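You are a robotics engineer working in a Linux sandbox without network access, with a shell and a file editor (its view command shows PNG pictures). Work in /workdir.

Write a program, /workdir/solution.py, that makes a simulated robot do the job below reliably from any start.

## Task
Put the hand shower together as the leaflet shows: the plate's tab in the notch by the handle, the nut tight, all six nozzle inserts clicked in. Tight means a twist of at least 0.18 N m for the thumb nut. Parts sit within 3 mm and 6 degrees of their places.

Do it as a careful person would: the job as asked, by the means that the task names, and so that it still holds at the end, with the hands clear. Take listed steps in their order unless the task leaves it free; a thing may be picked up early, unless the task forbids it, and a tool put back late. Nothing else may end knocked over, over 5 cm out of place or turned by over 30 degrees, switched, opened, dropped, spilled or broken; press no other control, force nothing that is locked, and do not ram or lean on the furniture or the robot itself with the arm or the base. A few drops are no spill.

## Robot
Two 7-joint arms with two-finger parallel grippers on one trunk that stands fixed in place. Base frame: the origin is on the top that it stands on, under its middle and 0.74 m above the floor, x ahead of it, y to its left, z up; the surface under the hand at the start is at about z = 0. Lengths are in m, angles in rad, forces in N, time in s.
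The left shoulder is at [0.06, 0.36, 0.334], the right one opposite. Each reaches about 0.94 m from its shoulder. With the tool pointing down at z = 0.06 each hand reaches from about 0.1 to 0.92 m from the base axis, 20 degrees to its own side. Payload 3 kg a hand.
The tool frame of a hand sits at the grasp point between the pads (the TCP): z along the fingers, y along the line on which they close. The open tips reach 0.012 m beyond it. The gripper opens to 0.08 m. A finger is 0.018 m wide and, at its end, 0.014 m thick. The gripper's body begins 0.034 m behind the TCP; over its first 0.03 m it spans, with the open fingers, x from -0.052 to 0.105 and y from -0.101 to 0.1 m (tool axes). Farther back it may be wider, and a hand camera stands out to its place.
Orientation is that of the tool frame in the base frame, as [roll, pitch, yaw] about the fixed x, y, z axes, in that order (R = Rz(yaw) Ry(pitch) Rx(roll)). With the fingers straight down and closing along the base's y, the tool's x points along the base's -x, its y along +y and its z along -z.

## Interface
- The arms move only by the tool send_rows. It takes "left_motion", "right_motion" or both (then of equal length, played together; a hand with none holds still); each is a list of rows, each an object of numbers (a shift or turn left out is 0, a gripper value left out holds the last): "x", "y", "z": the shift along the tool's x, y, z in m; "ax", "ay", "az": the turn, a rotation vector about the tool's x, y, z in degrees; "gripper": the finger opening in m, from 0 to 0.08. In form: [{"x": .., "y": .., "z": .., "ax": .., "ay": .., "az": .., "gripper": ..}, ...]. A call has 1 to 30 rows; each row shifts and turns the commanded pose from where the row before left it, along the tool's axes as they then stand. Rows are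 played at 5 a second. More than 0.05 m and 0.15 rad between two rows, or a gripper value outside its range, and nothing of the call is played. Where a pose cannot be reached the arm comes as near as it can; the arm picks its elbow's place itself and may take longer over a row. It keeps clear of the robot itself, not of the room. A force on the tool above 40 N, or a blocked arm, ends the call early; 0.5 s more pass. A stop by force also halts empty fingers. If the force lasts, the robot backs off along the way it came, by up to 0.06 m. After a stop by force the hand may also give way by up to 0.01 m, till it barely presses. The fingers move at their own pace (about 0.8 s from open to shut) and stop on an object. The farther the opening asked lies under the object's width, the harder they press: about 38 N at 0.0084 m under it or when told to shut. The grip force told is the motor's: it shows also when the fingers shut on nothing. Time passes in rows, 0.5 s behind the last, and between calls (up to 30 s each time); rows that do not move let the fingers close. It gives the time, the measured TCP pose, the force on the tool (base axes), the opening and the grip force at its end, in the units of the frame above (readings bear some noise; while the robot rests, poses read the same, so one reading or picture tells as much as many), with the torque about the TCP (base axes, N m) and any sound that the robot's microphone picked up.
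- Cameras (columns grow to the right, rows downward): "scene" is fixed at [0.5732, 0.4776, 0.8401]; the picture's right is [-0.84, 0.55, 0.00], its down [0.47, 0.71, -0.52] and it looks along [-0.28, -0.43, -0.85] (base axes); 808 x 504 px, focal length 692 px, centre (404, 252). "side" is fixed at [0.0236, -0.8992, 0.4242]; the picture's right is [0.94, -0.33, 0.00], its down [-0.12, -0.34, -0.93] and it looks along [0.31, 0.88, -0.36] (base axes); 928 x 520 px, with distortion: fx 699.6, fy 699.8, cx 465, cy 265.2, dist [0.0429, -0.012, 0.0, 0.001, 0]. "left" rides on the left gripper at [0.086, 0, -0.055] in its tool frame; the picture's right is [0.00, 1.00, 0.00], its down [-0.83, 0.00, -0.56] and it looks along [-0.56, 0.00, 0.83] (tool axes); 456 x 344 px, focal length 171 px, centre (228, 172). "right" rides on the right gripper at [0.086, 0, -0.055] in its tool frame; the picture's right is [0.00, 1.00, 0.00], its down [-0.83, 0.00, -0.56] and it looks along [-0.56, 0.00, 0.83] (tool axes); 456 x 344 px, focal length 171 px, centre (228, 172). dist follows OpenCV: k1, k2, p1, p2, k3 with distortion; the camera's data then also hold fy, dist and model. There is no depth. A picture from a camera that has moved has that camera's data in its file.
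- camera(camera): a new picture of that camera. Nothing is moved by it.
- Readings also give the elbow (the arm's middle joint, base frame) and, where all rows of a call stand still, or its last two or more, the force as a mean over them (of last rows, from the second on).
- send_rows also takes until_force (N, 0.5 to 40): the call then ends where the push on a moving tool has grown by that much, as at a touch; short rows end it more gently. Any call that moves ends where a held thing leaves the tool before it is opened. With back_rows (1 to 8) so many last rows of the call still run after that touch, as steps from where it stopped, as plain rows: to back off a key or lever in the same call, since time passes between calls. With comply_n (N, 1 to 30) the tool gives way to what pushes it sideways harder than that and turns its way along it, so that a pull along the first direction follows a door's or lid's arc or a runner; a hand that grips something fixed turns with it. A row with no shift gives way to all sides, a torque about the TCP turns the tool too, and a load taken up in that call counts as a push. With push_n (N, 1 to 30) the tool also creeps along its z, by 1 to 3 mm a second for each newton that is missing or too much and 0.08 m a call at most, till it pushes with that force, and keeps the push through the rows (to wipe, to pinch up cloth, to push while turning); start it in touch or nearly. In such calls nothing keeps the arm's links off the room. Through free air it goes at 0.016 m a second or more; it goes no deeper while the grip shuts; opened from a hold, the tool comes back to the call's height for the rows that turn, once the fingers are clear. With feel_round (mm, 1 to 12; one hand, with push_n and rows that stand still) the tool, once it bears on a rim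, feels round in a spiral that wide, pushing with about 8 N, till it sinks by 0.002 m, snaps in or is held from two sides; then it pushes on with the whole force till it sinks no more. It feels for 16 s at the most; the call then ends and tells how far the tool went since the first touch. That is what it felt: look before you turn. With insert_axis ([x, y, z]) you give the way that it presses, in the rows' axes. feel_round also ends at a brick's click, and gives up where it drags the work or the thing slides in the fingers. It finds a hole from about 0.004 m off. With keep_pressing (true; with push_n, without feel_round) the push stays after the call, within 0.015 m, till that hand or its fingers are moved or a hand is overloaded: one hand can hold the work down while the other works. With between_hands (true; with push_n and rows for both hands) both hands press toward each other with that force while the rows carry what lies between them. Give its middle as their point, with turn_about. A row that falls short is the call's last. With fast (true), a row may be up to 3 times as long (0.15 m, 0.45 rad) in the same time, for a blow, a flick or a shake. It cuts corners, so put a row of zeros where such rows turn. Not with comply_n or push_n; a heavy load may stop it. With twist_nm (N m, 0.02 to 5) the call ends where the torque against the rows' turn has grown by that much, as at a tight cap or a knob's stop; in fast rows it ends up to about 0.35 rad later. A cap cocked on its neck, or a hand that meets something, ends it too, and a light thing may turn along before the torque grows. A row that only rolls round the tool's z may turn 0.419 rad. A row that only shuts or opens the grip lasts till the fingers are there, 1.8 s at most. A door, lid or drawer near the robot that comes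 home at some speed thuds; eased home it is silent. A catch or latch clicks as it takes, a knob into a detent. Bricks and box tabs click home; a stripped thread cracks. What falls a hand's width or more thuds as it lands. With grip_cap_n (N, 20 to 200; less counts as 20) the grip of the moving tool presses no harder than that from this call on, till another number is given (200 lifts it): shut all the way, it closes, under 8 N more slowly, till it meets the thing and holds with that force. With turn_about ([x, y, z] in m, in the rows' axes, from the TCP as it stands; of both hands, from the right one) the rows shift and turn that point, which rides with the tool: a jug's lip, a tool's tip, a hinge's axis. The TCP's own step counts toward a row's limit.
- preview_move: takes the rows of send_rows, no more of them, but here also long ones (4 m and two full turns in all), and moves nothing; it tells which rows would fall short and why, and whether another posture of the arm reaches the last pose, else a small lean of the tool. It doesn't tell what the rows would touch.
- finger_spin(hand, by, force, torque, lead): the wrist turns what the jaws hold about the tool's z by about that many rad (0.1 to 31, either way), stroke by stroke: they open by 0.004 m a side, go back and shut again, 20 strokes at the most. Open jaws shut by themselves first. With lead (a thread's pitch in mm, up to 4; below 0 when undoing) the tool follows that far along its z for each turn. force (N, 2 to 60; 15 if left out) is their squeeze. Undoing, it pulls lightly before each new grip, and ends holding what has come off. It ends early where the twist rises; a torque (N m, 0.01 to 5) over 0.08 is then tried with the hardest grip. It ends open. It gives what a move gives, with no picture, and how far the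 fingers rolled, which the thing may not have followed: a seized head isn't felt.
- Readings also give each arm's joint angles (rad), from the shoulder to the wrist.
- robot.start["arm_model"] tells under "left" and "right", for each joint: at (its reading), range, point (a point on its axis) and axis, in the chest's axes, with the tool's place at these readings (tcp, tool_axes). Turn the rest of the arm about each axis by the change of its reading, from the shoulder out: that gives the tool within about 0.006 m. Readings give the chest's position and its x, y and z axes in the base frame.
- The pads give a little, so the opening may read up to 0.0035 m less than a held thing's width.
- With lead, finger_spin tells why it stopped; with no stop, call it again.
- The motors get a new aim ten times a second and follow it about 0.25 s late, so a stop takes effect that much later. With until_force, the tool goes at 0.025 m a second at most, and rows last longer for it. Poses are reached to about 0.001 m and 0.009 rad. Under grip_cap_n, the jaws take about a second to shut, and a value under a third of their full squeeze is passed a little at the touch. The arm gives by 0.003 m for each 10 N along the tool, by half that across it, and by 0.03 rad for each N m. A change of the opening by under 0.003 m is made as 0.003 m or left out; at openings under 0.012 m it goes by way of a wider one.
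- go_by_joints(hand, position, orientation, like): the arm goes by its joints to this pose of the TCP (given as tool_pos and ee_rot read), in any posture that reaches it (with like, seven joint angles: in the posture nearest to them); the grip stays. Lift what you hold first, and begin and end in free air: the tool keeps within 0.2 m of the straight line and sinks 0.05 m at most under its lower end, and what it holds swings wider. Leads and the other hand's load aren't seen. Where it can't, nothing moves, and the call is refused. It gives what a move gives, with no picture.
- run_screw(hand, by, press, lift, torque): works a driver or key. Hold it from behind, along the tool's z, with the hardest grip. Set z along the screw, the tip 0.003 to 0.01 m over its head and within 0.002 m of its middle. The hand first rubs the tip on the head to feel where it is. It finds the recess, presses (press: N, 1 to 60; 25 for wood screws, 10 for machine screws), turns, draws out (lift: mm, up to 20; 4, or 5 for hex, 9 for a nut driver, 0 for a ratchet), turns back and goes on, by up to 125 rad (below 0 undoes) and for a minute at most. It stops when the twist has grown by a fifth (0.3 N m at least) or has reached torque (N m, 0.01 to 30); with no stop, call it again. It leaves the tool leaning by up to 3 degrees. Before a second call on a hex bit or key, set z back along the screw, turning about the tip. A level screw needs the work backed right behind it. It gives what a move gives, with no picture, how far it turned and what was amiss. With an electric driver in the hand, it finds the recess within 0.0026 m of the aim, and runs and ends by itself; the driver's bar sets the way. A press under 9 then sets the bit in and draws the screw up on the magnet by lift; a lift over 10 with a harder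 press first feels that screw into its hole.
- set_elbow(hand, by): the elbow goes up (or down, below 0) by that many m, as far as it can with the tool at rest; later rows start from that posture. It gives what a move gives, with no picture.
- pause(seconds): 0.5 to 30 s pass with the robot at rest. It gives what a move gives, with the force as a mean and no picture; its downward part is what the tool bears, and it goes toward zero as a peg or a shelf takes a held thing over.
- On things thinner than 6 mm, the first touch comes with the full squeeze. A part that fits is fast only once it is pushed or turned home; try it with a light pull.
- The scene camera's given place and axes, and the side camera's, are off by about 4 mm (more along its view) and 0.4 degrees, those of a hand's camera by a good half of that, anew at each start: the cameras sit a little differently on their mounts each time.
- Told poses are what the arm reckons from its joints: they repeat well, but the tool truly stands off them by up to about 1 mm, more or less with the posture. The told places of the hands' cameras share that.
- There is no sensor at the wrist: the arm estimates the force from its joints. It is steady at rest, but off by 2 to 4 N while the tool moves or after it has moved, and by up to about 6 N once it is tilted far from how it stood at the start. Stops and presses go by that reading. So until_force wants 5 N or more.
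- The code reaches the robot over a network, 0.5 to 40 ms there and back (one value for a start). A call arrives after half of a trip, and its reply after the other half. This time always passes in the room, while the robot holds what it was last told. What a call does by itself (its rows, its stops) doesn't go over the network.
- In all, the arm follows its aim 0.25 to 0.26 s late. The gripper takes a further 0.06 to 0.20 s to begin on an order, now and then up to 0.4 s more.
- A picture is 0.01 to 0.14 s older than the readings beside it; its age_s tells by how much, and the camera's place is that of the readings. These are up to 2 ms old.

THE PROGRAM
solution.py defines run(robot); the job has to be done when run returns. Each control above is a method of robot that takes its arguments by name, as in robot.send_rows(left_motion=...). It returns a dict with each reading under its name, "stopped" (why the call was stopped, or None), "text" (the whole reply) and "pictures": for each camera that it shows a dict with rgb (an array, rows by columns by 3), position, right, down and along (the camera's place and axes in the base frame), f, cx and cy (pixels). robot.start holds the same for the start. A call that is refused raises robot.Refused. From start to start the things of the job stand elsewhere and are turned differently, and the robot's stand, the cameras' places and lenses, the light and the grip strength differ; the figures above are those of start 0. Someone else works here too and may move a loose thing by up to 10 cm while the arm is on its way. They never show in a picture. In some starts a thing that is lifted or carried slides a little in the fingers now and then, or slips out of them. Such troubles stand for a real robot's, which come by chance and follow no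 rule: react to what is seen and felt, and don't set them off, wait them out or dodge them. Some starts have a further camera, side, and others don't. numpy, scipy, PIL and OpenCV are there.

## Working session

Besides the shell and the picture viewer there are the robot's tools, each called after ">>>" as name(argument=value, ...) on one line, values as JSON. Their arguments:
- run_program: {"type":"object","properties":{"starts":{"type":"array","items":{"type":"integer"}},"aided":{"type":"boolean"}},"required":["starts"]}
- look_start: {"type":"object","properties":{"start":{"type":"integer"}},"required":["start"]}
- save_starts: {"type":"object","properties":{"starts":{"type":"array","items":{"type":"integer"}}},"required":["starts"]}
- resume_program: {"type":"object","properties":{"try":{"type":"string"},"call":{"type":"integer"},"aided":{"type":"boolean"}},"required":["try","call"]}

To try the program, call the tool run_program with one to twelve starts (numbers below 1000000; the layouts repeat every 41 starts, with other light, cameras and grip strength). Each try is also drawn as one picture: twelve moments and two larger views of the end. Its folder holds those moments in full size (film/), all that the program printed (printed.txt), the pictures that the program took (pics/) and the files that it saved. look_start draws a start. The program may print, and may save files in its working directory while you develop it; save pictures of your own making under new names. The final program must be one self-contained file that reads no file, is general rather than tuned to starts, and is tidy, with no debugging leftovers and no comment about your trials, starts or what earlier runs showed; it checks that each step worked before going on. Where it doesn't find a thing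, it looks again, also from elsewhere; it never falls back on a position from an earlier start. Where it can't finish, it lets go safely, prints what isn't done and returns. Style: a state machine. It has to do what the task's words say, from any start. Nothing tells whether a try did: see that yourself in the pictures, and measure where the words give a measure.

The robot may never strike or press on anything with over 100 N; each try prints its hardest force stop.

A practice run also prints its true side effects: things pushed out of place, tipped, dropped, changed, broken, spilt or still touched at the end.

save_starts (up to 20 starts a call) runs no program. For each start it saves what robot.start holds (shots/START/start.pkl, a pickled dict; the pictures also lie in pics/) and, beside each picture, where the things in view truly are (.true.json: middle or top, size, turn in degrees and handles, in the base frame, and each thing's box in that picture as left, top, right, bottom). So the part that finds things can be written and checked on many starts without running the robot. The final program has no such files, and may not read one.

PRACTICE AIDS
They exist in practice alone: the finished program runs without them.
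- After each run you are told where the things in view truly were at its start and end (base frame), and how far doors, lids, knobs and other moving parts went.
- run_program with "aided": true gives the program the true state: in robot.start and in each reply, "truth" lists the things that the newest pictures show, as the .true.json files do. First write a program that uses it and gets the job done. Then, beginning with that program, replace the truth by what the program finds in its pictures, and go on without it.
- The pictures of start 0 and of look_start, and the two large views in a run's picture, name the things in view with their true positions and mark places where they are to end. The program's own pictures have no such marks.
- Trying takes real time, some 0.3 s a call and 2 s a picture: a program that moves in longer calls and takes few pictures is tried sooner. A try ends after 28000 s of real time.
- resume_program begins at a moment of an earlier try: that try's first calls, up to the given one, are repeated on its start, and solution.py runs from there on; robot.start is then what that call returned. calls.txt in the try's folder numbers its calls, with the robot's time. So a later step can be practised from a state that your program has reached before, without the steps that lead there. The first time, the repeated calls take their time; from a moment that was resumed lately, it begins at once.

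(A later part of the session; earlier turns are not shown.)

View /workdir/dev/m.png

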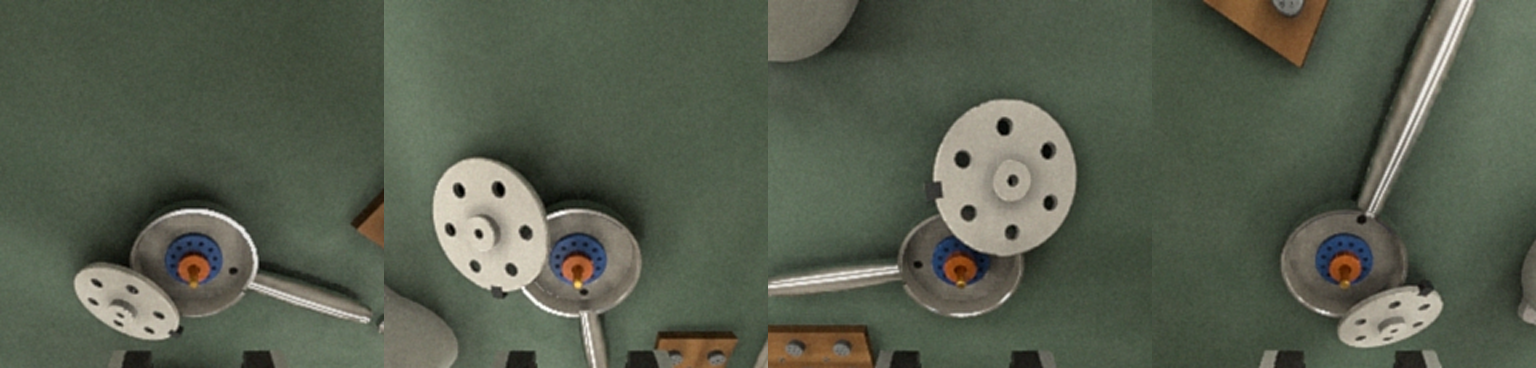

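```bash
cd /workdir; ls; wc -l src/*.py; cat dev/mk.sh; cat src/a_motion.py
```

```text
__pycache__
dev
pics
runs
shots
sol_v035.py
solution.py
src
src_v023
src_v029
src_v033
src_v035
start0
  321 src/a_motion.py
   31 src/b_stub.py
  336 src/b_vision.py
  155 src/c_arm.py
  731 src/d_job.py
   57 src/t_drop.py
   55 src/t_ins.py
    1 src/t_plan.py
   23 src/t_state.py
   44 src/t_stress.py
   16 src/t_tamper.py
  126 src/z_dev.py
 1896 total
#!/bin/bash
# mk.sh dev|final [extra]
cd /workdir/src
case $1 in
 dev) cat a_motion.py b_vision.py c_arm.py d_job.py z_dev.py $2 > ../solution.py;;
 final) cat a_motion.py b_vision.py c_arm.py d_job.py > ../solution.py;;
esac
python3 -m py_compile ../solution.py
"""Put the hand shower together with two arms and their hand cameras.

The left hand stacks the flow disc, rotor, face plate and spray ring on the body's stud and slides
the body to where both arms reach it. The right hand hands the thumb nut over and holds the handle
while the left screws the nut down, then clicks the six inserts in. Lengths are in m, angles in rad.
"""
import re
from collections import namedtuple
from contextlib import suppress
from dataclasses import dataclass
from itertools import product

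import cv2
import numpy as np
from scipy.ndimage import gaussian_filter, map_coordinates
from scipy.optimize import least_squares
from scipy.spatial.transform import Rotation

UP = np.array([0.0, 0.0, 1.0])


class Setback(Exception):
    """A step did not work; the state machine decides what to try next."""


class OutOfReach(Setback):
    """No clear posture of the arm does the move."""


# ------------------------------------------------------------------------------------ geometry

def turn(axis, angle):
    """Rotation matrices about the x (0), y (1) or z (2) axis, for one angle or an array of them."""
    angle = np.asarray(angle, float)
    i, j = (axis + 1) % 3, (axis + 2) % 3
    matrix = np.zeros(angle.shape + (3, 3))
    matrix[..., axis, axis] = 1
    matrix[..., i, i] = matrix[..., j, j] = np.cos(angle)
    matrix[..., j, i], matrix[..., i, j] = np.sin(angle), -np.sin(angle)
    return matrix


def ray(angle):
    """Level unit vectors at these angles from the x axis."""
    angle = np.asarray(angle, float)
    return np.stack([np.cos(angle), np.sin(angle), np.zeros_like(angle)], -1)


def bearing(vector):
    return np.arctan2(vector[1], vector[0])


def wrap(angle):
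    return (angle + np.pi) % (2 * np.pi) - np.pi


def at_height(point, z):
    return np.array([point[0], point[1], z])


def apart(a, b):
    """Level distance between two points."""
    return np.hypot(a[0] - b[0], a[1] - b[1])


def pointing_down(heading, lean=0.0):
    """Tool axes with the camera on the side of heading; a positive lean lifts the camera."""
    return turn(2, heading) @ np.diag([1.0, -1.0, -1.0]) @ turn(1, lean)


def heading_and_lean(axes):
    return bearing(axes[:, 0]), np.arcsin(axes[2, 0])


def raised(pose, height):
    return pose[0] + height * UP, pose[1]


def backed(pose, distance):
    return pose[0] - distance * pose[1][:, 2], pose[1]


def between(a, b, share):
    """The pose that lies this share of the way from pose a to pose b."""
    swing = Rotation.from_matrix(a[1].T @ b[1]).as_rotvec()
    return a[0] + share * (b[0] - a[0]), a[1] @ Rotation.from_rotvec(share * swing).as_matrix()


def gap(a, b):
    """Distance and angle between two poses."""
    return np.linalg.norm(b[0] - a[0]), Rotation.from_matrix(a[1].T @ b[1]).magnitude()


class Box(namedtuple('Box', 'centre half axes', defaults=[np.eye(3)])):
    def distance(self, points):
        out = np.abs((points - self.centre) @ self.axes) - self.half
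        return np.linalg.norm(np.maximum(out, 0), axis=-1) + np.minimum(out.max(-1), 0)


class Post(namedtuple('Post', 'centre radius foot top bore', defaults=[-1])):
    """An upright cylinder, hollow if it has a bore."""

    def distance(self, points):
        out = np.hypot(points[..., 0] - self.centre[0], points[..., 1] - self.centre[1])
        side = np.maximum(out - self.radius, self.bore - out)
        ends = np.maximum(self.foot - points[..., 2], points[..., 2] - self.top)
        return np.hypot(np.maximum(side, 0), np.maximum(ends, 0)) + np.minimum(np.maximum(side, ends), 0)


# Walls, the shelf over the table, and the robot's mast with its foot and clamp.
FIXTURES = [
    Box((1.22, 0, 0), (0.5, 2, 2)), Box((0, 1.1, 0), (2, 0.5, 2)), Box((0, -1.4, 0), (2, 0.5, 2)),
    Box((0.95, 0, 1.14), (0.5, 2, 0.5)),
    Post((0, 0), 0.052, 0, 0.055), Post((0, 0), 0.035, 0, 0.13),
    Box((0, 0, 0.097), (0.083, 0.023, 0.011)),
    Box((-0.08, 0, 0.37), (0.02, 0.02, 0.28), turn(1, -0.32)),
]


# ---------------------------------------------------------------------------------- kinematics

JOINT_AXES = (2, 1, 2, 1, 2, 1, 2)
LINKS = np.array([[0, 0, 0], [0, 0, 0], [0.0825, 0, 0.316], [-0.0825, 0, 0.384], [0, 0, 0],
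                  [-0.088, 0, 0], [0, 0, 0.207]])
JOINT_SIGNS = {'right': np.ones(7), 'left': np.array([-1.0, 1, -1, 1, -1, 1, -1])}
# Balls that cover an arm: link, place from the link's far end, radius.
BALLS = (
    [(1, (0, y, 0), 0.062) for y in (-0.07, 0.07)] + [(1, (0, 0, z), 0.062) for z in (0.1, 0.19)]
    + [(2, (-0.06, 0, -0.05), 0.06)] + [(2, (0, y, 0), 0.06) for y in (-0.05, 0.05)]
    + [(3, (0, 0, z), 0.058) for z in (-0.29, -0.21)]
    + [(4, (0, y, z), r) for y in (-0.055, 0.055) for z, r in ((-0.11, 0.045), (0, 0.055))]
    + [(5, (0, 0, z), 0.049) for z in (-0.01, 0.04)]
    + [(6, (0, 0, -0.125), 0.046), (6, (-0.056, 0, -0.122), 0.03)]
    + [(6, (0, y, -0.066), 0.032) for y in (-0.07, -0.035, 0, 0.035, 0.07)]
    + [(6, (0, y, -0.095), 0.032) for y in (-0.07, 0.07)]
    + [(6, (0.05, 0, -0.08), 0.016), (6, (0.088, 0, -0.058), 0.019)])


def chain(shoulder, q):
    """Far ends and axes of the seven links, for postures q of shape (n, 7)."""
    end, axes, links = shoulder, np.eye(3), []
    for joint, (axis, link) in enumerate(zip(JOINT_AXES, LINKS)):
        axes = axes @ turn(axis, q[:, joint])
        end = end + axes @ link
        links.append((end, axes))
    return links


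def postures(shoulder, limits, point, axes):
    """The postures that put the tool at this pose, found along a sweep of the last joint."""
    q7 = np.tile(np.arange(*limits[6], 0.02), 4)
    wrist_branch = np.repeat([1, 1, -1, -1], len(q7) // 4)
    shoulder_branch = np.repeat([1, -1, 1, -1], len(q7) // 4)
    link6 = axes @ turn(2, -q7)
    span = point - axes @ LINKS[6] - link6 @ LINKS[5] - shoulder
    upper, fore = np.linalg.norm(LINKS[2:4], axis=1)
    with np.errstate(invalid='ignore'):
        q4 = np.arccos(((span ** 2).sum(1) - upper ** 2 - fore ** 2) / (2 * upper * fore))
        q4 += np.arcsin(LINKS[2, 0] / upper) - np.arcsin(LINKS[3, 0] / fore)
        span4 = turn(1, -q4) @ LINKS[2] + LINKS[3]
        span6 = np.einsum('nji,nj->ni', link6, span)
        q6 = np.arctan2(-span6[:, 0], span6[:, 2])
        q6 += wrist_branch * np.arccos(span4[:, 2] / np.hypot(span6[:, 0], span6[:, 2]))
        q6 = wrap(q6 - 1.5) + 1.5
        span5 = np.einsum('nij,nj->ni', turn(1, q6), span6) * np.sign(span4[:, :1])
        q5 = -np.arctan2(span5[:, 1], span5[:, 0])
        link3 = link6 @ turn(1, -q6) @ turn(2, -q5) @ turn(1, -q4)
        q2 = shoulder_branch * np.arccos(np.clip(link3[:, 2, 2], -1, 1))
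        link3 = link3 * shoulder_branch[:, None, None]
        q = np.stack([np.arctan2(link3[:, 1, 2], link3[:, 0, 2]), q2,
                      np.arctan2(link3[:, 2, 1], -link3[:, 2, 0]), q4, q5, q6, q7], 1)
    return q[((q > limits[:, 0]) & (q < limits[:, 1])).all(1)]


def follow(shoulder, q, points, axes):
    """Postures near q that put the tool at the given poses, and by how much they miss them."""
    for _ in range(4):
        links = chain(shoulder, q)
        tool, tool_axes = links[-1]
        error = np.hstack([points - tool, 0.5 * np.cross(tool_axes, axes, axis=1).sum(2)])
        jacobian = np.empty((len(q), 6, 7))
        for joint, axis in enumerate(JOINT_AXES):
            direction = links[joint][1][:, :, axis]
            jacobian[:, :3, joint] = np.cross(direction, tool - links[max(joint - 1, 0)][0])
            jacobian[:, 3:, joint] = direction
        pull = np.linalg.solve(jacobian @ jacobian.transpose(0, 2, 1) + 1e-4 * np.eye(6), error[..., None])
        q = q + (jacobian.transpose(0, 2, 1) @ pull)[..., 0]
    return q, np.linalg.norm(error, axis=1)


class Planner:
    """Chooses postures for one arm, and joint paths between them that keep clear of the room."""

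    TRAVEL_FLOOR = 0.06     # between places the arm stays above all that lies on the table
    TRAVEL_GAP = 0.02
    OWN_GAP = 0.034         # the robot keeps its wrist this far from its shoulder

    def __init__(self, hand, model):
        self.shoulder = np.array(model['point'][1]) + 0.334 * UP
        self.limits = np.sort(np.array(model['range']) * JOINT_SIGNS[hand][:, None], axis=1)
        self.limits[1, 0] = -1.15           # leaning farther back, the arm folds onto itself
        self.limits[6] += (0.2, -0.2)       # at the last joint's stop the elbow would swing out
        self.base = [Post(self.shoulder, 0.09, 0, 0.06), Post(self.shoulder, 0.114, 0.055, 0.1),
                     Post(self.shoulder, 0.058, 0, 0.38)]
        self.obstacles = []
        self.other_arm = np.empty((0, 3)), np.empty(0)
        self.opening = 0.08
        self.load_radius = 0.0
        self.random = np.random.default_rng(0)

    def tool_pose(self, q):
        point, axes = chain(self.shoulder, q[None])[-1]
        return point[0], axes[0]

    def balls(self, q, with_load=True):
        """Centres (n, balls, 3) and radii of the balls round the arm, its fingers and its load."""
        half = self.opening / 2
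        balls = BALLS + [(6, (0, side * (half + out), z), radius) for side in (-1, 1)
                         for out, z, radius in ((0, 0.005, 0.005), (0.007, 0, 0.01), (0.016, -0.022, 0.012))]
        if with_load and self.load_radius > 0.02:
            balls += [(6, (self.load_radius - 0.01) * ray(a), 0.01) for a in np.arange(8) * np.pi / 4]
        links = chain(self.shoulder, q)
        centres = np.stack([links[k][0] + links[k][1] @ np.array(place) for k, place, _ in balls], 1)
        return centres, np.array([radius for _, _, radius in balls])

    def clearance(self, q, with_load=True):
        """For each posture, the least gap to an obstacle and the height of its lowest point."""
        centres, radii = self.balls(q, with_load)
        gaps = np.min([obstacle.distance(centres) for obstacle in self.obstacles], axis=0)
        outer = [k for k, ball in enumerate(BALLS) if ball[0] >= 4][0]
        own = [post.distance(centres[:, outer:]) for post in self.base]
        own += [np.linalg.norm(centres[:, outer:] - centres[:, [k]], axis=2) - radii[k] - self.OWN_GAP for k in range(3)]
        gaps[:, outer:] = np.min([gaps[:, outer:], *own], axis=0)
        for centre, radius in zip(*self.other_arm):
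            gaps = np.minimum(gaps, np.linalg.norm(centres - centre, axis=2) - radius - 0.018)
        return (gaps - radii).min(1), (centres[..., 2] - radii).min(1)

    def slack(self, q):
        """How far each joint is from its nearer stop."""
        return np.minimum(q - self.limits[:, 0], self.limits[:, 1] - q)

    def strain(self, q):
        return (0.04 / np.maximum(self.slack(q), 0.005)).sum(1) + 0.3 * q[:, 2] ** 2

    def rank(self, routes, q_now):
        """{route number: (cost, first posture)} for the routes that the arm can follow.

        A route is a list of tool poses, joined by straight moves; all have equally many.
        """
        numbers, entries = [], []
        for number, route in enumerate(routes):
            q = postures(self.shoulder, self.limits, *route[0])
            q = q[(np.abs(q[:, 0]) < 2.4) & (np.abs(q[:, 2]) < 2.0)]
            for family in (q[np.abs(q[:, 4]) < 1.5], q[np.abs(q[:, 4]) >= 1.5]):
                cost = self.strain(family) + 0.3 * np.abs(family - q_now).max(1, initial=0)
                best = family[np.argsort(cost)[[k * k for k in range(16) if k * k < len(cost)]]]
                numbers += [number] * len(best)
                entries += list(best)
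        if not entries:
            return {}
        numbers, entries = np.array(numbers), np.array(entries)
        q, strain = entries, self.strain(entries)
        room, height = self.clearance(q)
        good = height > self.TRAVEL_FLOOR
        for leg in range(1, len(routes[0])):
            for share in (1 / 3, 2 / 3, 1):
                poses = [between(route[leg - 1], route[leg], share) for route in routes]
                q, miss = follow(self.shoulder, q, *(np.array(part)[numbers] for part in zip(*poses)))
                gaps, height = self.clearance(q, with_load=False)
                good &= (miss < 0.002) & (height > 0.001) & (self.slack(q).min(1) > 0.04)
                room, strain = np.minimum(room, gaps), np.maximum(strain, self.strain(q))
        good &= room > 0.001
        cost = strain + 0.3 * np.abs(entries - q_now).max(1) + 2 * np.maximum(1 - room / 0.035, 0) ** 2
        ranked = {}
        for k in np.argsort(cost):
            if good[k]:
                ranked.setdefault(numbers[k], (cost[k], entries[k]))
        return ranked

    def path(self, start, goal):
        """Postures from start to goal with clear straight joint moves between them."""
        ends = np.array([start, goal])
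        end_room, end_height = self.clearance(ends)
        most_rise = max(-0.5, *(self.tool_pose(end)[1][2, 2] + 0.2 for end in ends))    # of the fingers' direction

        def clear(a, b):
            q = np.linspace(a, b, 2 + int(np.abs(b - a).max() / 0.04))
            away = 0.03 * np.abs(q[:, None] - ends).max(2) - 0.004
            room, height = self.clearance(q)
            return ((room > np.minimum((end_room + away).min(1), self.TRAVEL_GAP))
                    & (height > np.minimum((end_height + away).min(1), self.TRAVEL_FLOOR))
                    & (chain(self.shoulder, q)[-1][1][:, 2, 2] < most_rise)).all()

        if clear(start, goal):
            return [start, goal]
        trees = [[[start]], [[goal]]]
        for attempt in range(1500):
            grown, other = trees[attempt % 2], trees[1 - attempt % 2]
            aim = start + self.random.uniform(-0.2, 1.2) * (goal - start) + self.random.normal(0, 0.45, 7)
            aim = np.clip(aim, self.limits[:, 0] + 0.06, self.limits[:, 1] - 0.06)
            branch = min(grown, key=lambda b: np.abs(b[-1] - aim).sum())
            tip = branch[-1] + (aim - branch[-1]) * min(1, 0.5 / np.abs(aim - branch[-1]).max())
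            if clear(branch[-1], tip):
                grown.append(branch + [tip])
                nearest = min(other, key=lambda b: np.abs(b[-1] - tip).sum())
                if clear(tip, nearest[-1]):
                    way = branch + [tip] + nearest[::-1]
                    return self.shorten(way[::-1] if attempt % 2 else way, clear)
        raise OutOfReach('no clear path')

    def shorten(self, way, clear):
        """Leave out the corners of a path, or pull them in, as far as it stays clear."""
        for share in (1, 0.5, 1, 0.5, 0.25, 1, 0.25):
            k = 1
            while k < len(way) - 1:
                corner = way[k] + share * ((way[k - 1] + way[k + 1]) / 2 - way[k])
                if clear(way[k - 1], corner) and clear(corner, way[k + 1]):
                    way[k:k + 1] = [] if share == 1 else [corner]
                    k -= share == 1
                k += 1
        return way
```

```bash
cd /workdir; cat src/b_vision.py
```

```text
# --------------------------------------------------------------------------------------- parts

Place = namedtuple('Place', 'point yaw')    # the middle of a thing's foot, and where it points
# How a dropped part lies: its middle, the height of its lowest point, its tilt and which way that goes.
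Lie = namedtuple('Lie', 'score middle floor tilt yaw')
# Points of a thing, or of its surroundings, that all have one look.
Mark = namedtuple('Mark', 'look points')
# A round outline with more of a colour inside than outside. Its radius and height are given for
# the side away from the camera, and for the side toward it if they differ there.
Edge = namedtuple('Edge', 'colour far near centre', defaults=[None, np.zeros(3)])
# Marks are the same all round, and the first lies on the thing itself; pointers tell its yaw.
Shape = namedtuple('Shape', 'marks edges pointers', defaults=[()])

LIGHT, PLAIN, BLUE = np.array([[0.7, 0.7, 0.7], [3.7, -7.4, 3.7], [-1.4, 0, 1.4]])


@dataclass(eq=False)
class Part:
    name: str
    radius: float
    height: float
    width: float    # between the fingers
    hold: float     # height of the grasp point over the part's foot
    entry: float    # height of the foot where the part first meets the head
    seat: float     # height of the foot once the part is fitted
    look: str
    rims: np.ndarray    # points on its outline, from where the fingers take it if it has been dropped
    shape: Shape
    fitted: list = None     # its marks once it is fitted, where the shape's first won't do


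def circle(radius, z, centre=0.0, count=24):
    return centre + radius * ray(np.arange(count) * 2 * np.pi / count) + z * UP


def rims(*circles):
    return np.concatenate([circle(radius, z, count=16) for radius, z in circles])


def plate_shape(top, empty_holes, *pointers):
    """The face plate with its top at this height, and inserts in all but the empty holes."""
    holes = HOLE_CIRCLE * ray(HOLE_ANGLES)
    edges = [Edge(-LIGHT, (0.006, top), centre=hole) if number in empty_holes
             else Edge(-LIGHT, (0.01, top + 0.009), (0.01, top), hole) for number, hole in enumerate(holes)]
    return Shape([Mark('white', circle(0.052, top)), Mark('table', circle(0.064, top - 0.003))],
                 [Edge(LIGHT, (0.0558, top), (0.0558, top - 0.002)), *edges],
                 [Mark('spot', circle(0.002, top, holes[:, None], 4).reshape(-1, 3)),
                  Mark('white', HOLE_CIRCLE * ray(HOLE_ANGLES + np.pi / 6) + top * UP),
                  Mark('dark', circle(0.002, top, 0.058 * ray(0), 6)), *pointers])


HOLE_ANGLES = np.radians([30, 90, 150, 210, 270, 330])
HOLE_CIRCLE = 0.038
HANDLE_WIDTH = 0.026
HANDLE = Mark('not table', np.linspace((0.07, 0, 0.024), (0.12, 0, 0.024), 12))
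BODY_SHAPE = Shape([Mark('not table', circle(0.051, 0.035)), Mark('table', circle(0.062, 0.035)),
                    Mark('warm', np.linspace((0, 0, 0.035), (0, 0, 0.056), 4))],
                   [Edge(PLAIN, (0.0563, 0.034)), Edge(-LIGHT, (0.0043, 0.0125), centre=0.042 * ray(0))],
                   [HANDLE])
LEAFLET_MARKS = [Mark('not table', np.linspace((0.01, -0.2, 0.02), (0.01, 0.2, 0.02), 21)),
                 Mark('table', np.linspace((-0.012, -0.2, 0), (-0.012, 0.2, 0), 21))] + [
    Mark(look, np.linspace((0.005, side * y, 0.01), (0.03, side * y, 0.057), 4))
    for side in (-1, 1) for look, y in (('not table', 0.198), ('table', 0.222))]

DISC = Part(
    'flow disc', 0.027, 0.009, 0.053, 0.0143, 0.057, 0.012, 'blue', rims((0.0265, 0.004), (0.0265, -0.004)),
    Shape([Mark('blue', circle(0.0245, 0.009)), Mark('blue', circle(0.012, 0.009)), Mark('table', circle(0.034, 0.005))],
          [Edge(BLUE + 0.5 * LIGHT, (0.027, 0.008))]))
ROTOR = Part(
    'rotor', 0.014, 0.012, 0.027, 0.0143, 0.057, 0.021, 'orange', rims((0.0134, 0.0055), (0.0134, -0.0055)),
    Shape([Mark('orange', circle(0.0105, 0.012)), Mark('table', circle(0.022, 0.006))],
          [Edge(-BLUE, (0.0138, 0.012), (0.0138, 0.001))]))
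PLATE = Part(
    'face plate', 0.058, 0.019, 0.028, 0.0235, 0.057, 0.030, 'white', rims((0.055, -0.006), (0.05, -0.006), (0.03, -0.016)),
    plate_shape(0.01, range(6)), plate_shape(0.01, range(6)).pointers)
RING = Part(
    'spray ring', 0.0203, 0.008, 0.040, 0.0143, 0.057, 0.040, 'dark', rims((0.0195, 0.0035), (0.0195, -0.0035)),
    Shape([Mark('dark', circle(0.0175, 0.006)), Mark('table', circle(0.006, 0.004)), Mark('table', circle(0.028, 0.004))],
          [Edge(PLAIN, (0.0203, 0.008), (0.0203, 0)), Edge(-PLAIN, (0.0148, 0), (0.0148, 0.008))]))
NUT = Part(
    'thumb nut', 0.017, 0.012, 0.033, 0.0143, 0.058, 0.049, 'thing', rims((0.0172, 0.0045), (0.008, -0.0055)),
    Shape([Mark('grey', circle(0.007, 0.012)), Mark('grey', circle(0.012, 0.012)), Mark('table', circle(0.024, 0.008))],
          [Edge(LIGHT + 0.5 * PLAIN, (0.0151, 0.0115), (0.0166, 0.009))]),
    [Mark('not warm', circle(0.002, 0.008))])
INSERT = Part(
    'nozzle insert', 0.01, 0.017, 0.0185, 0.021, 0.042, 0.032, 'slate',
    rims((0.0096, 0.004), (0.0096, -0.004), (0.0056, -0.012)),
    Shape([Mark('grey', circle(0.003, 0.017)), Mark('grey', circle(0.007, 0.015)), Mark('warm', circle(0.017, 0.01))],
          [Edge(BLUE, (0.0098, 0.017), (0.0098, 0.009))]),
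    [Mark('spot', circle(0.008, 0.016))])
INSERT_FOOT = 0.006     # as the inserts stand in their board


def blob(part):
    """A loose description of a part, however it lies on the table."""
    core = np.concatenate([circle(share * part.radius, 0.01) for share in ((0.85,) if part is RING else (0.3, 0.7))])
    return Shape([Mark(part.look, core), Mark(f'not {part.look}', circle(part.radius + 0.013, 0.008))], [])


def posts(part, foot):
    """Cylinders that enclose an upright part."""
    steps = [(part.radius, 0.01), (part.width / 2, part.height)] if part is PLATE else [(part.radius, part.height)]
    return [Post(foot, radius, 0, foot[2] + height) for radius, height in steps]


def leaflet_box(foot):
    """The leaning leaflet and the space behind it; till it is found, all that it might take up."""
    point, yaw = foot or Place(np.array([0.41, -0.12, 0]), 0.0)
    axes = turn(2, yaw) @ turn(1, 0.484)
    return Box(point + axes @ (0.1, 0, 0.15), (0.1, 0.21 if foot else 0.42, 0.152), axes)


# -------------------------------------------------------------------------------------- vision

CAMERA = np.array([0.086, 0, -0.055])       # in the tool frame
FINGER_ROW, PLATE_ROW = 208, 120            # the fingers, or a held plate, hide the picture from here down
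GOOD_MATCH = 0.55


def ramp(values, none, full):
    return np.clip((values - none) / (full - none), 0, 1)


def grid(centre, reach, step):
    """Level points up to reach from the centre."""
    steps = np.arange(-reach, reach + step / 2, step)
    offsets = np.stack(np.meshgrid(steps, steps, [0]), -1).reshape(-1, 3)
    return centre + offsets[np.linalg.norm(offsets, axis=1) < reach + step / 2]


class View:
    """A hand camera's picture, with its colours taken relative to the table's."""

    def __init__(self, picture, mount, load=None):
        self.picture, self.mount = picture, mount
        self.last_row = PLATE_ROW if load is PLATE else FINGER_ROW
        rgb = picture['rgb'].astype(np.float32) + 6
        red, green, blue = np.log(cv2.GaussianBlur(rgb, (0, 0), 0.8)).transpose(2, 0, 1)
        tints = np.stack([(red + green + blue) / 3, green - (red + blue) / 2, blue - red], -1)
        greenest = np.percentile(tints[:FINGER_ROW, :, 1], 90)
        table = np.median(tints[np.abs(tints[..., 1] - greenest) < 0.05], axis=0)
        self.light, greener, bluer = (tints - table).transpose(2, 0, 1)
        neutral = table - (0, 0.135, 0.07)
        self.rgb = rgb / np.exp(neutral @ [[1, 1, 1], [-1 / 3, 2 / 3, -1 / 3], [-1 / 2, 0, 1 / 2]])
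        untinted = ramp(np.abs(bluer), 0.45, 0.25)
        plain = ramp(greener, -0.04, -0.09)
        darker = cv2.morphologyEx(self.light, cv2.MORPH_BLACKHAT, np.ones((41, 41)))
        warm, thing = ramp(bluer, -0.2, -0.4), plain * untinted
        cool = np.maximum(ramp(bluer, -0.06, -0.03), cv2.dilate(warm, np.ones((5, 5))))     # wood tints what is next to it
        self.looks = {'table': (1 - plain) * untinted, 'spot': ramp(darker, 0.1, 0.25), 'thing': thing,
                      'blue': ramp(bluer, 0.2, 0.5), 'warm': warm, 'orange': ramp(bluer, -0.5, -0.9),
                      'white': thing * ramp(self.light, 0.05, 0.3), 'grey': thing * ramp(self.light, -0.4, -0.2),
                      'slate': thing * cool * ramp(self.light, 0.5, 0.3),
                      'dark': ramp(greener, -0.02, -0.07) * ramp(self.light, 0.35, 0.1)}
        self.looks.update({f'not {name}': 1 - look for name, look in self.looks.items()})

    def project(self, points, mount=None):
        """Pixel columns and rows of points in the base frame."""
        picture, mount = self.picture, self.mount if mount is None else mount
        told_axes = np.array([picture['right'], picture['down'], picture['along']]).T
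        seen = ((points - picture['position']) @ told_axes - mount[:3]) @ Rotation.from_rotvec(mount[3:]).as_matrix()
        centre = np.array([picture['cx'], picture['cy']]) - 0.5
        return centre + picture['f'] * seen[..., :2] / np.maximum(seen[..., 2:], 1e-3)

    def shows(self, pixels):
        return ((pixels > 0) & (pixels < (self.rgb.shape[1] - 1, self.last_row))).all(-1)

    def share(self, look, pixels, unseen=0.4):
        """The share of these pixels that has this look."""
        shown = self.shows(pixels)
        columns, rows = np.moveaxis(np.where(shown[..., None], pixels + 0.5, 0).astype(int), -1, 0)
        return np.where(shown, self.looks[look][rows, columns], unseen).mean(-1)

    def match(self, marks, points, yaws=0.0, unseen=0.4):
        """How well each mark is met (0 to 1) by a thing at these points and yaws."""
        axes = turn(2, -np.asarray(yaws))
        return np.array([self.share(look, self.project(points[..., None, :] + spots @ axes), unseen) for look, spots in marks])

    def fill(self, look, rims):
        """How well a thing with these rims fills a patch of this look (0 to 1), and leaves none of it over."""
        pixels, outward = self.project(rims), circle(1, 0, count=12)[:, :2]
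        outermost = np.take_along_axis(pixels, (outward @ np.swapaxes(pixels, -1, -2)).argmax(-1)[..., None], -2)
        return 0.55 * self.share(look, pixels) + 0.45 * self.share(f'not {look}', outermost + 1.3 * outward)

    def pit(self, point):
        """By how much a face is darker at this point than anywhere round about, as it is at a hole."""
        middle, about = (map_coordinates(self.light, self.project(circle(radius, 0, point)).T[::-1], order=1)
                         for radius in (0.002, 0.009))
        return about.min() - np.median(middle)

    def find(self, shape, points, most=1, yaw=None):
        """(score, place) for the best matches among these points. A known yaw stands in for unseen pointers."""
        scores, found = self.match(shape.marks, points), []
        merit = scores.min(0) + scores.mean(0)
        swings, unseen = (np.arange(-180, 180), 0.4) if yaw is None else (np.arange(-25, 26), 0.9)
        for _ in range(most + 2):
            best = np.argmax(merit)
            if merit[best] < 2 * GOOD_MATCH:
                break
            merit[np.linalg.norm(points - points[best], axis=1) < 0.025] = 0
            place = self.refine([edge for edge in shape.edges if not edge.centre.any()], Place(points[best], yaw or 0.0))
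            if place and shape.pointers:
                yaws = (yaw or 0.0) + np.radians(swings)
                pointing = gaussian_filter(self.match(shape.pointers, place.point, yaws, unseen).mean(0), 2)
                place = self.refine(shape.edges, Place(place.point, yaws[np.argmax(pointing - 1e-4 * np.abs(swings))]))
            if place:
                score = min([*self.match(shape.marks, *place), *self.match(shape.pointers, *place, unseen)])
                found.append((score, place))
        return sorted([match for match in found if match[0] > GOOD_MATCH], key=lambda match: -match[0])[:most]

    def outline(self, edges, place, window):
        """Trace edges to a fraction of a pixel, up to window pixels from where place puts them.

        Gives their points in the thing's frame, the pixels at which they show, and the normals there.
        """
        point, axes = place.point, turn(2, place.yaw)
        steps = np.arange(-window - 2, window + 2.01, 0.1)
        traces = []
        for colour, far, near, centre in edges:
            outward = circle(1, 0, count=int(np.clip(far[0] * 3000, 16, 96)))
            facing = outward @ ((self.picture['position'] - point) @ axes - centre) > far[0]
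            radius, z = np.where(facing[:, None], near or far, far).T[:, :, None]
            rim = centre + radius * outward + z * UP
            pixels = self.project(point + rim @ axes.T)
            along = self.project(point + (rim + 1e-4 * np.cross(UP, outward)) @ axes.T) - pixels
            normals = along[:, ::-1] * (-1, 1) / np.linalg.norm(along, axis=1, keepdims=True)
            lines = pixels[:, None] + steps[:, None] * normals[:, None]
            profiles = map_coordinates(self.rgb @ colour, lines.T[::-1], order=1, mode='nearest').T
            fall = -10 * gaussian_filter(profiles, (0.7, 7), order=(0, 1), mode=('wrap', 'nearest'))[:, 20:-20]
            best = fall.argmax(1)
            sharp = (fall.max(1) > 0.06) & (best > 0) & (best < fall.shape[1] - 1) & self.shows(pixels)
            traces.append((rim[sharp], (pixels + steps[20 + best, None] * normals)[sharp], normals[sharp]))
        return [np.concatenate(part) for part in zip(*traces)]

    def misses(self, outline, place, mount=None):
        """By how many pixels a thing at this place misses a traced outline."""
        rim, pixels, normals = outline
        return ((self.project(place.point + rim @ turn(2, -place.yaw), mount) - pixels) * normals).sum(1)

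    def refine(self, edges, place):
        """The place that fits these edges best, or None where too little of them shows."""
        scale = self.picture['f'] / np.linalg.norm(place.point - self.picture['position'])
        for window in (max(3, 0.008 * scale), 3, 2.5) if edges else ():
            outline, start = self.outline(edges, place, window), place
            if len(outline[0]) < 12:
                return None
            change = least_squares(lambda x: np.append(self.misses(outline, nudged(start, x)), 0.1 * x),
                                   np.zeros(3), loss='soft_l1', f_scale=0.15 * window).x
            place = nudged(start, change)
        return place


def nudged(place, change):
    """A place shifted by so many mm along x and y, and turned by so many degrees."""
    return Place(place.point + (change[0] / 1000, change[1] / 1000, 0), place.yaw + np.radians(change[2]))


def sight(view, shape, guess, reach):
    """The place of a thing that is up to reach from where it is thought to be, or None."""
    found = view.find(shape, grid(guess.point, reach, 0.002), yaw=guess.yaw)
    return found[0][1] if found else None


def scan(views, shape, foot=0.0, most=1, keep_off=()):
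    """The places of such things anywhere in these views, the clearest first."""
    found = []
    for view in views:
        points = grid(at_height(view.picture['position'], foot), 0.33, 0.003)
        for obstacle in keep_off:
            points = points[obstacle.distance(points) > 0.006]
        found += view.find(shape, points, most)
    places = []
    for _, place in sorted(found, key=lambda match: -match[0]):
        if all(apart(place.point, other.point) > 0.025 for other in places):
            places.append(place)
    return places[:most]


def how_it_lies(views, part, near, reach, solids, keep_off):
    """How a dropped part lies up to reach from a point, such that it fills its outline in all views
    and rests on the table or the solids. Many guesses are drawn, and new ones ever closer round the best.
    """
    random = np.random.default_rng(0)
    rests = np.radians([0, 60, 90, 180] if part is INSERT else [0, 90])     # other outlines don't tell top from bottom
    steepest = rests[-1]
    guesses = random.uniform((-reach, -reach, 0, 0, -np.pi), (reach, reach, 0.065, steepest, np.pi), (30000, 5))
    for spread in np.geomspace(1, 0.03, 20):
        middles, tilts, yaws = at_height(near, 0) + guesses[:, :3], np.clip(guesses[:, 3], 0, steepest), guesses[:, 4]
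        rims = middles[:, None] + part.rims @ (turn(1, -tilts) @ turn(2, -yaws))
        gaps = np.min([rims[..., 2], *(solid.distance(rims) for solid in solids)], axis=(0, 2))
        scores = np.mean([view.fill(part.look, rims) for view in views], axis=0)
        scores -= 30 * np.maximum(np.abs(gaps - 0.0003) - 0.0007, 0)
        scores -= np.minimum(0.2 * np.abs(tilts[:, None] - rests).min(1), 0.035)
        scores -= sum(obstacle.distance(middles) < 0 for obstacle in keep_off)
        order = np.argsort(-scores)
        kinds = np.round(4 * tilts[order] / steepest)
        guesses = np.repeat(guesses[np.concatenate([order[kinds == kind][:40] for kind in range(5)])], 15, axis=0)
        guesses += spread * random.normal(0, (0.005, 0.005, 0.005, 0.4, 0.4), guesses.shape)
    return Lie(*(values[order[0]] for values in (scores, middles, rims[..., 2].min(1), tilts, yaws)))


def find_board(inserts):
    """The board in which these inserts stand in two rows."""
    centre, (along, across), angle = cv2.minAreaRect(np.float32([place.point[:2] for place in inserts]))
    return Box(at_height(centre, 0), (0.082, 0.046, 0.014), turn(2, np.radians(angle + 90 * (along < across))))


def find_leaflet(views):
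    """The middle of the leaflet's foot, which faces the robot from the far side of the table."""
    x, y, yaws = np.mgrid[0.38:0.62:0.008, -0.45:0.25:0.012, -0.3:0.31:0.05].reshape(3, -1)
    points = np.stack([x, y, 0 * x], 1)
    scores = sum(view.match(LEAFLET_MARKS, points, yaws) - 0.4 for view in views)
    best = np.argmax(scores[:2].sum(0) + 0.3 * scores[2:].sum(0))
    return Place(points[best], yaws[best]) if scores[:2, best].min() > 0.4 else None


def fit_mount(views, shape, places):
    """How the camera sits off its told place, from views of one thing; and that thing's place."""
    usual, start = np.array([0.0023, 0.0023, 0.005, 0.0044, 0.0044, 0.0044]), places[0]
    guess = np.append(views[-1].mount / usual, np.zeros(3))

    def misses(x):
        return np.concatenate([0.5 * x[:6]] + [view.misses(outline, nudged(start, x[6:]), usual * x[:6])
                                               for view, outline in zip(views, outlines)])

    for window in (4, 2, 1.5):
        outlines = [view.outline(shape.edges, place, window) for view, place in zip(views, places)]
        guess = least_squares(misses, guess, loss='soft_l1', f_scale=0.3).x
        places = [nudged(start, guess[6:])] * len(views)
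        for view in views:
            view.mount = usual * guess[:6]
    if np.median(np.abs(misses(guess))) > 0.5:
        raise Setback('the views do not agree')
    return usual * guess[:6], places[0]
```

```bash
cd /workdir; cat src/c_arm.py
```

```text
# ---------------------------------------------------------------------------------------- arms


def clear_of(pose):
    """The point in free air from which the tool comes down to this pose."""
    point = backed(pose, min(0.075, (0.09 - pose[0][2]) / -pose[1][2, 2]))[0]
    return at_height(point, max(point[2], 0.083))


class Arm:
    """One arm with its gripper and camera. Both arms share the newest readings."""

    def __init__(self, robot, hand, readings):
        self.robot, self.hand, self.readings = robot, hand, readings
        self.planner = Planner(hand, robot.start['arm_model'][hand])
        self.mount = np.zeros(6)    # how the camera sits off its told place
        self.load = None            # the part between the fingers
        self.entry_lean = 0.0       # how the hand leant before it came down to its work
        self.clicked = False        # whether the last sound was a catch snapping in

    @property
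    def pose(self):
        axes = Rotation.from_euler('xyz', self.readings[f'{self.hand}_ee_rot']).as_matrix()
        return np.array(self.readings[f'{self.hand}_tool_pos']), axes

    @property
    def q(self):
        return np.array(self.readings[f'{self.hand}_joint angles']) * JOINT_SIGNS[self.hand]

    @property
    def width(self):
        return self.readings[f'{self.hand}_width']

    @property
    def gripping(self):
        return self.readings[f'{self.hand}_finger_force'] > 5

    @property
    def is_down(self):
        return self.pose[0][2] < 0.08

    def call(self, control, **arguments):
        """Use a control of the robot, and notice if the load has left the fingers meanwhile."""
        try:
            reply = getattr(self.robot, control)(**arguments)
        except self.robot.Refused as refusal:
            raise OutOfReach(str(refusal)) from refusal
        self.readings.update(reply)
        for sound in re.findall('snap|pop', ' '.join(re.findall('heard:.*', reply['text']))):
            self.clicked = sound == 'snap'
        if self.load and self.width < self.load.width - 0.006:
            lost, self.load = self.load, None
            raise Setback(f'the {lost.name} left the fingers')
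        return reply

    def play(self, rows, **options):
        for first in range(0, len(rows), 30):
            reply = self.call('send_rows', **{f'{self.hand}_motion': rows[first:first + 30]}, **options)
            if reply['stopped']:
                break
        return reply

    def rows_to(self, poses, step=0.03):
        rows, here = [], self.pose
        for pose in poses:
            start, (distance, angle) = here, gap(here, pose)
            count = int(max(distance / step, angle / 0.12)) + 1
            for k in range(count):
                there = between(start, pose, (k + 1) / count)
                shift = (there[0] - here[0]) @ here[1]
                swing = Rotation.from_matrix(here[1].T @ there[1]).as_rotvec(degrees=True)
                rows.append(dict(zip(('x', 'y', 'z', 'ax', 'ay', 'az'), map(float, [*shift, *swing]))))
                here = there
        return rows

    def reaches(self, poses):
        """Whether the robot itself finds these straight moves in reach."""
        reply = self.robot.preview_move(**{f'{self.hand}_motion': self.rows_to(poses, 0.05)[:30]})
        return 'every row is in reach' in reply['text']

    def move(self, pose, within=0.002, by_way_of=()):
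        """Go straight through free air, and correct what is left of the way."""
        for way in ([*by_way_of, pose], [pose], [pose]):
            reply = self.play(self.rows_to(way))
            if reply['stopped']:
                raise Setback(reply['stopped'])
            distance, angle = gap(self.pose, pose)
            if distance < within and angle < 0.02:
                return
        if distance > 0.003 or angle > 0.04:
            raise OutOfReach(f'the {self.hand} arm fell short')

    def feel(self, pose, force=10):
        """Go straight and slowly till the tool is there or meets something; true if it met."""
        return bool(self.play(self.rows_to([pose], 0.004), until_force=force)['stopped'])

    def press(self, force):
        """Push on along the tool, slowly, till the push has grown by this much."""
        self.play([{'z': 0.001}] * 18, until_force=force)

    def travel(self, pose, q):
        """Go to a pose in posture q along a path that is clear of the room."""
        way = self.planner.path(self.q, q)
        stops = [posture for a, b in zip(way, way[1:])
                 for posture in np.linspace(a, b, 2 + int(np.abs(b - a).max() / 1.2))[1:]]
        halvings = 0
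        while stops:
            point, axes = pose if len(stops) == 1 else self.planner.tool_pose(stops[0])
            try:
                reply = self.call('go_by_joints', hand=self.hand, position=point.tolist(),
                                  orientation=Rotation.from_matrix(axes).as_euler('xyz').tolist(),
                                  like=(stops[0] * JOINT_SIGNS[self.hand]).tolist())
            except OutOfReach:
                halvings += 1
                if halvings > 6:
                    raise
                stops.insert(0, (self.q + stops[0]) / 2)
                continue
            if reply['stopped']:
                raise Setback(reply['stopped'])
            stops.pop(0)
        self.entry_lean = heading_and_lean(pose[1])[1]

    def draw_back(self):
        """Bring the hand into free air. It keeps its load, but nothing else that it grips."""
        if self.gripping and not self.load:
            self.open(self.width + 0.01)
        if self.is_down:
            clear = clear_of(self.pose), pointing_down(heading_and_lean(self.pose[1])[0], self.entry_lean)
            self.move(clear, 0.005, by_way_of=[backed(self.pose, 0.4 * gap(self.pose, clear)[0])])

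    def lift(self):
        """Bring the load into free air, slowly at first so that it doesn't tilt against its holder."""
        self.play(self.rows_to([backed(self.pose, 0.012)], 0.002))
        self.draw_back()

    def let_go(self):
        self.load = None
        self.draw_back()

    def open(self, opening):
        self.load = None
        if abs(self.width - opening) > 0.002:
            self.play([{'gripper': min(opening, 0.08)}])

    def shut(self, width, force=40):
        """Grip a thing of this width; true if the fingers have stopped on it."""
        self.play([{'gripper': 0.0}], grip_cap_n=force)
        return abs(self.width - width) < 0.003

    def look(self):
        picture = self.robot.camera(camera=self.hand)['pictures'][self.hand]
        return View(picture, self.mount, self.load)
```

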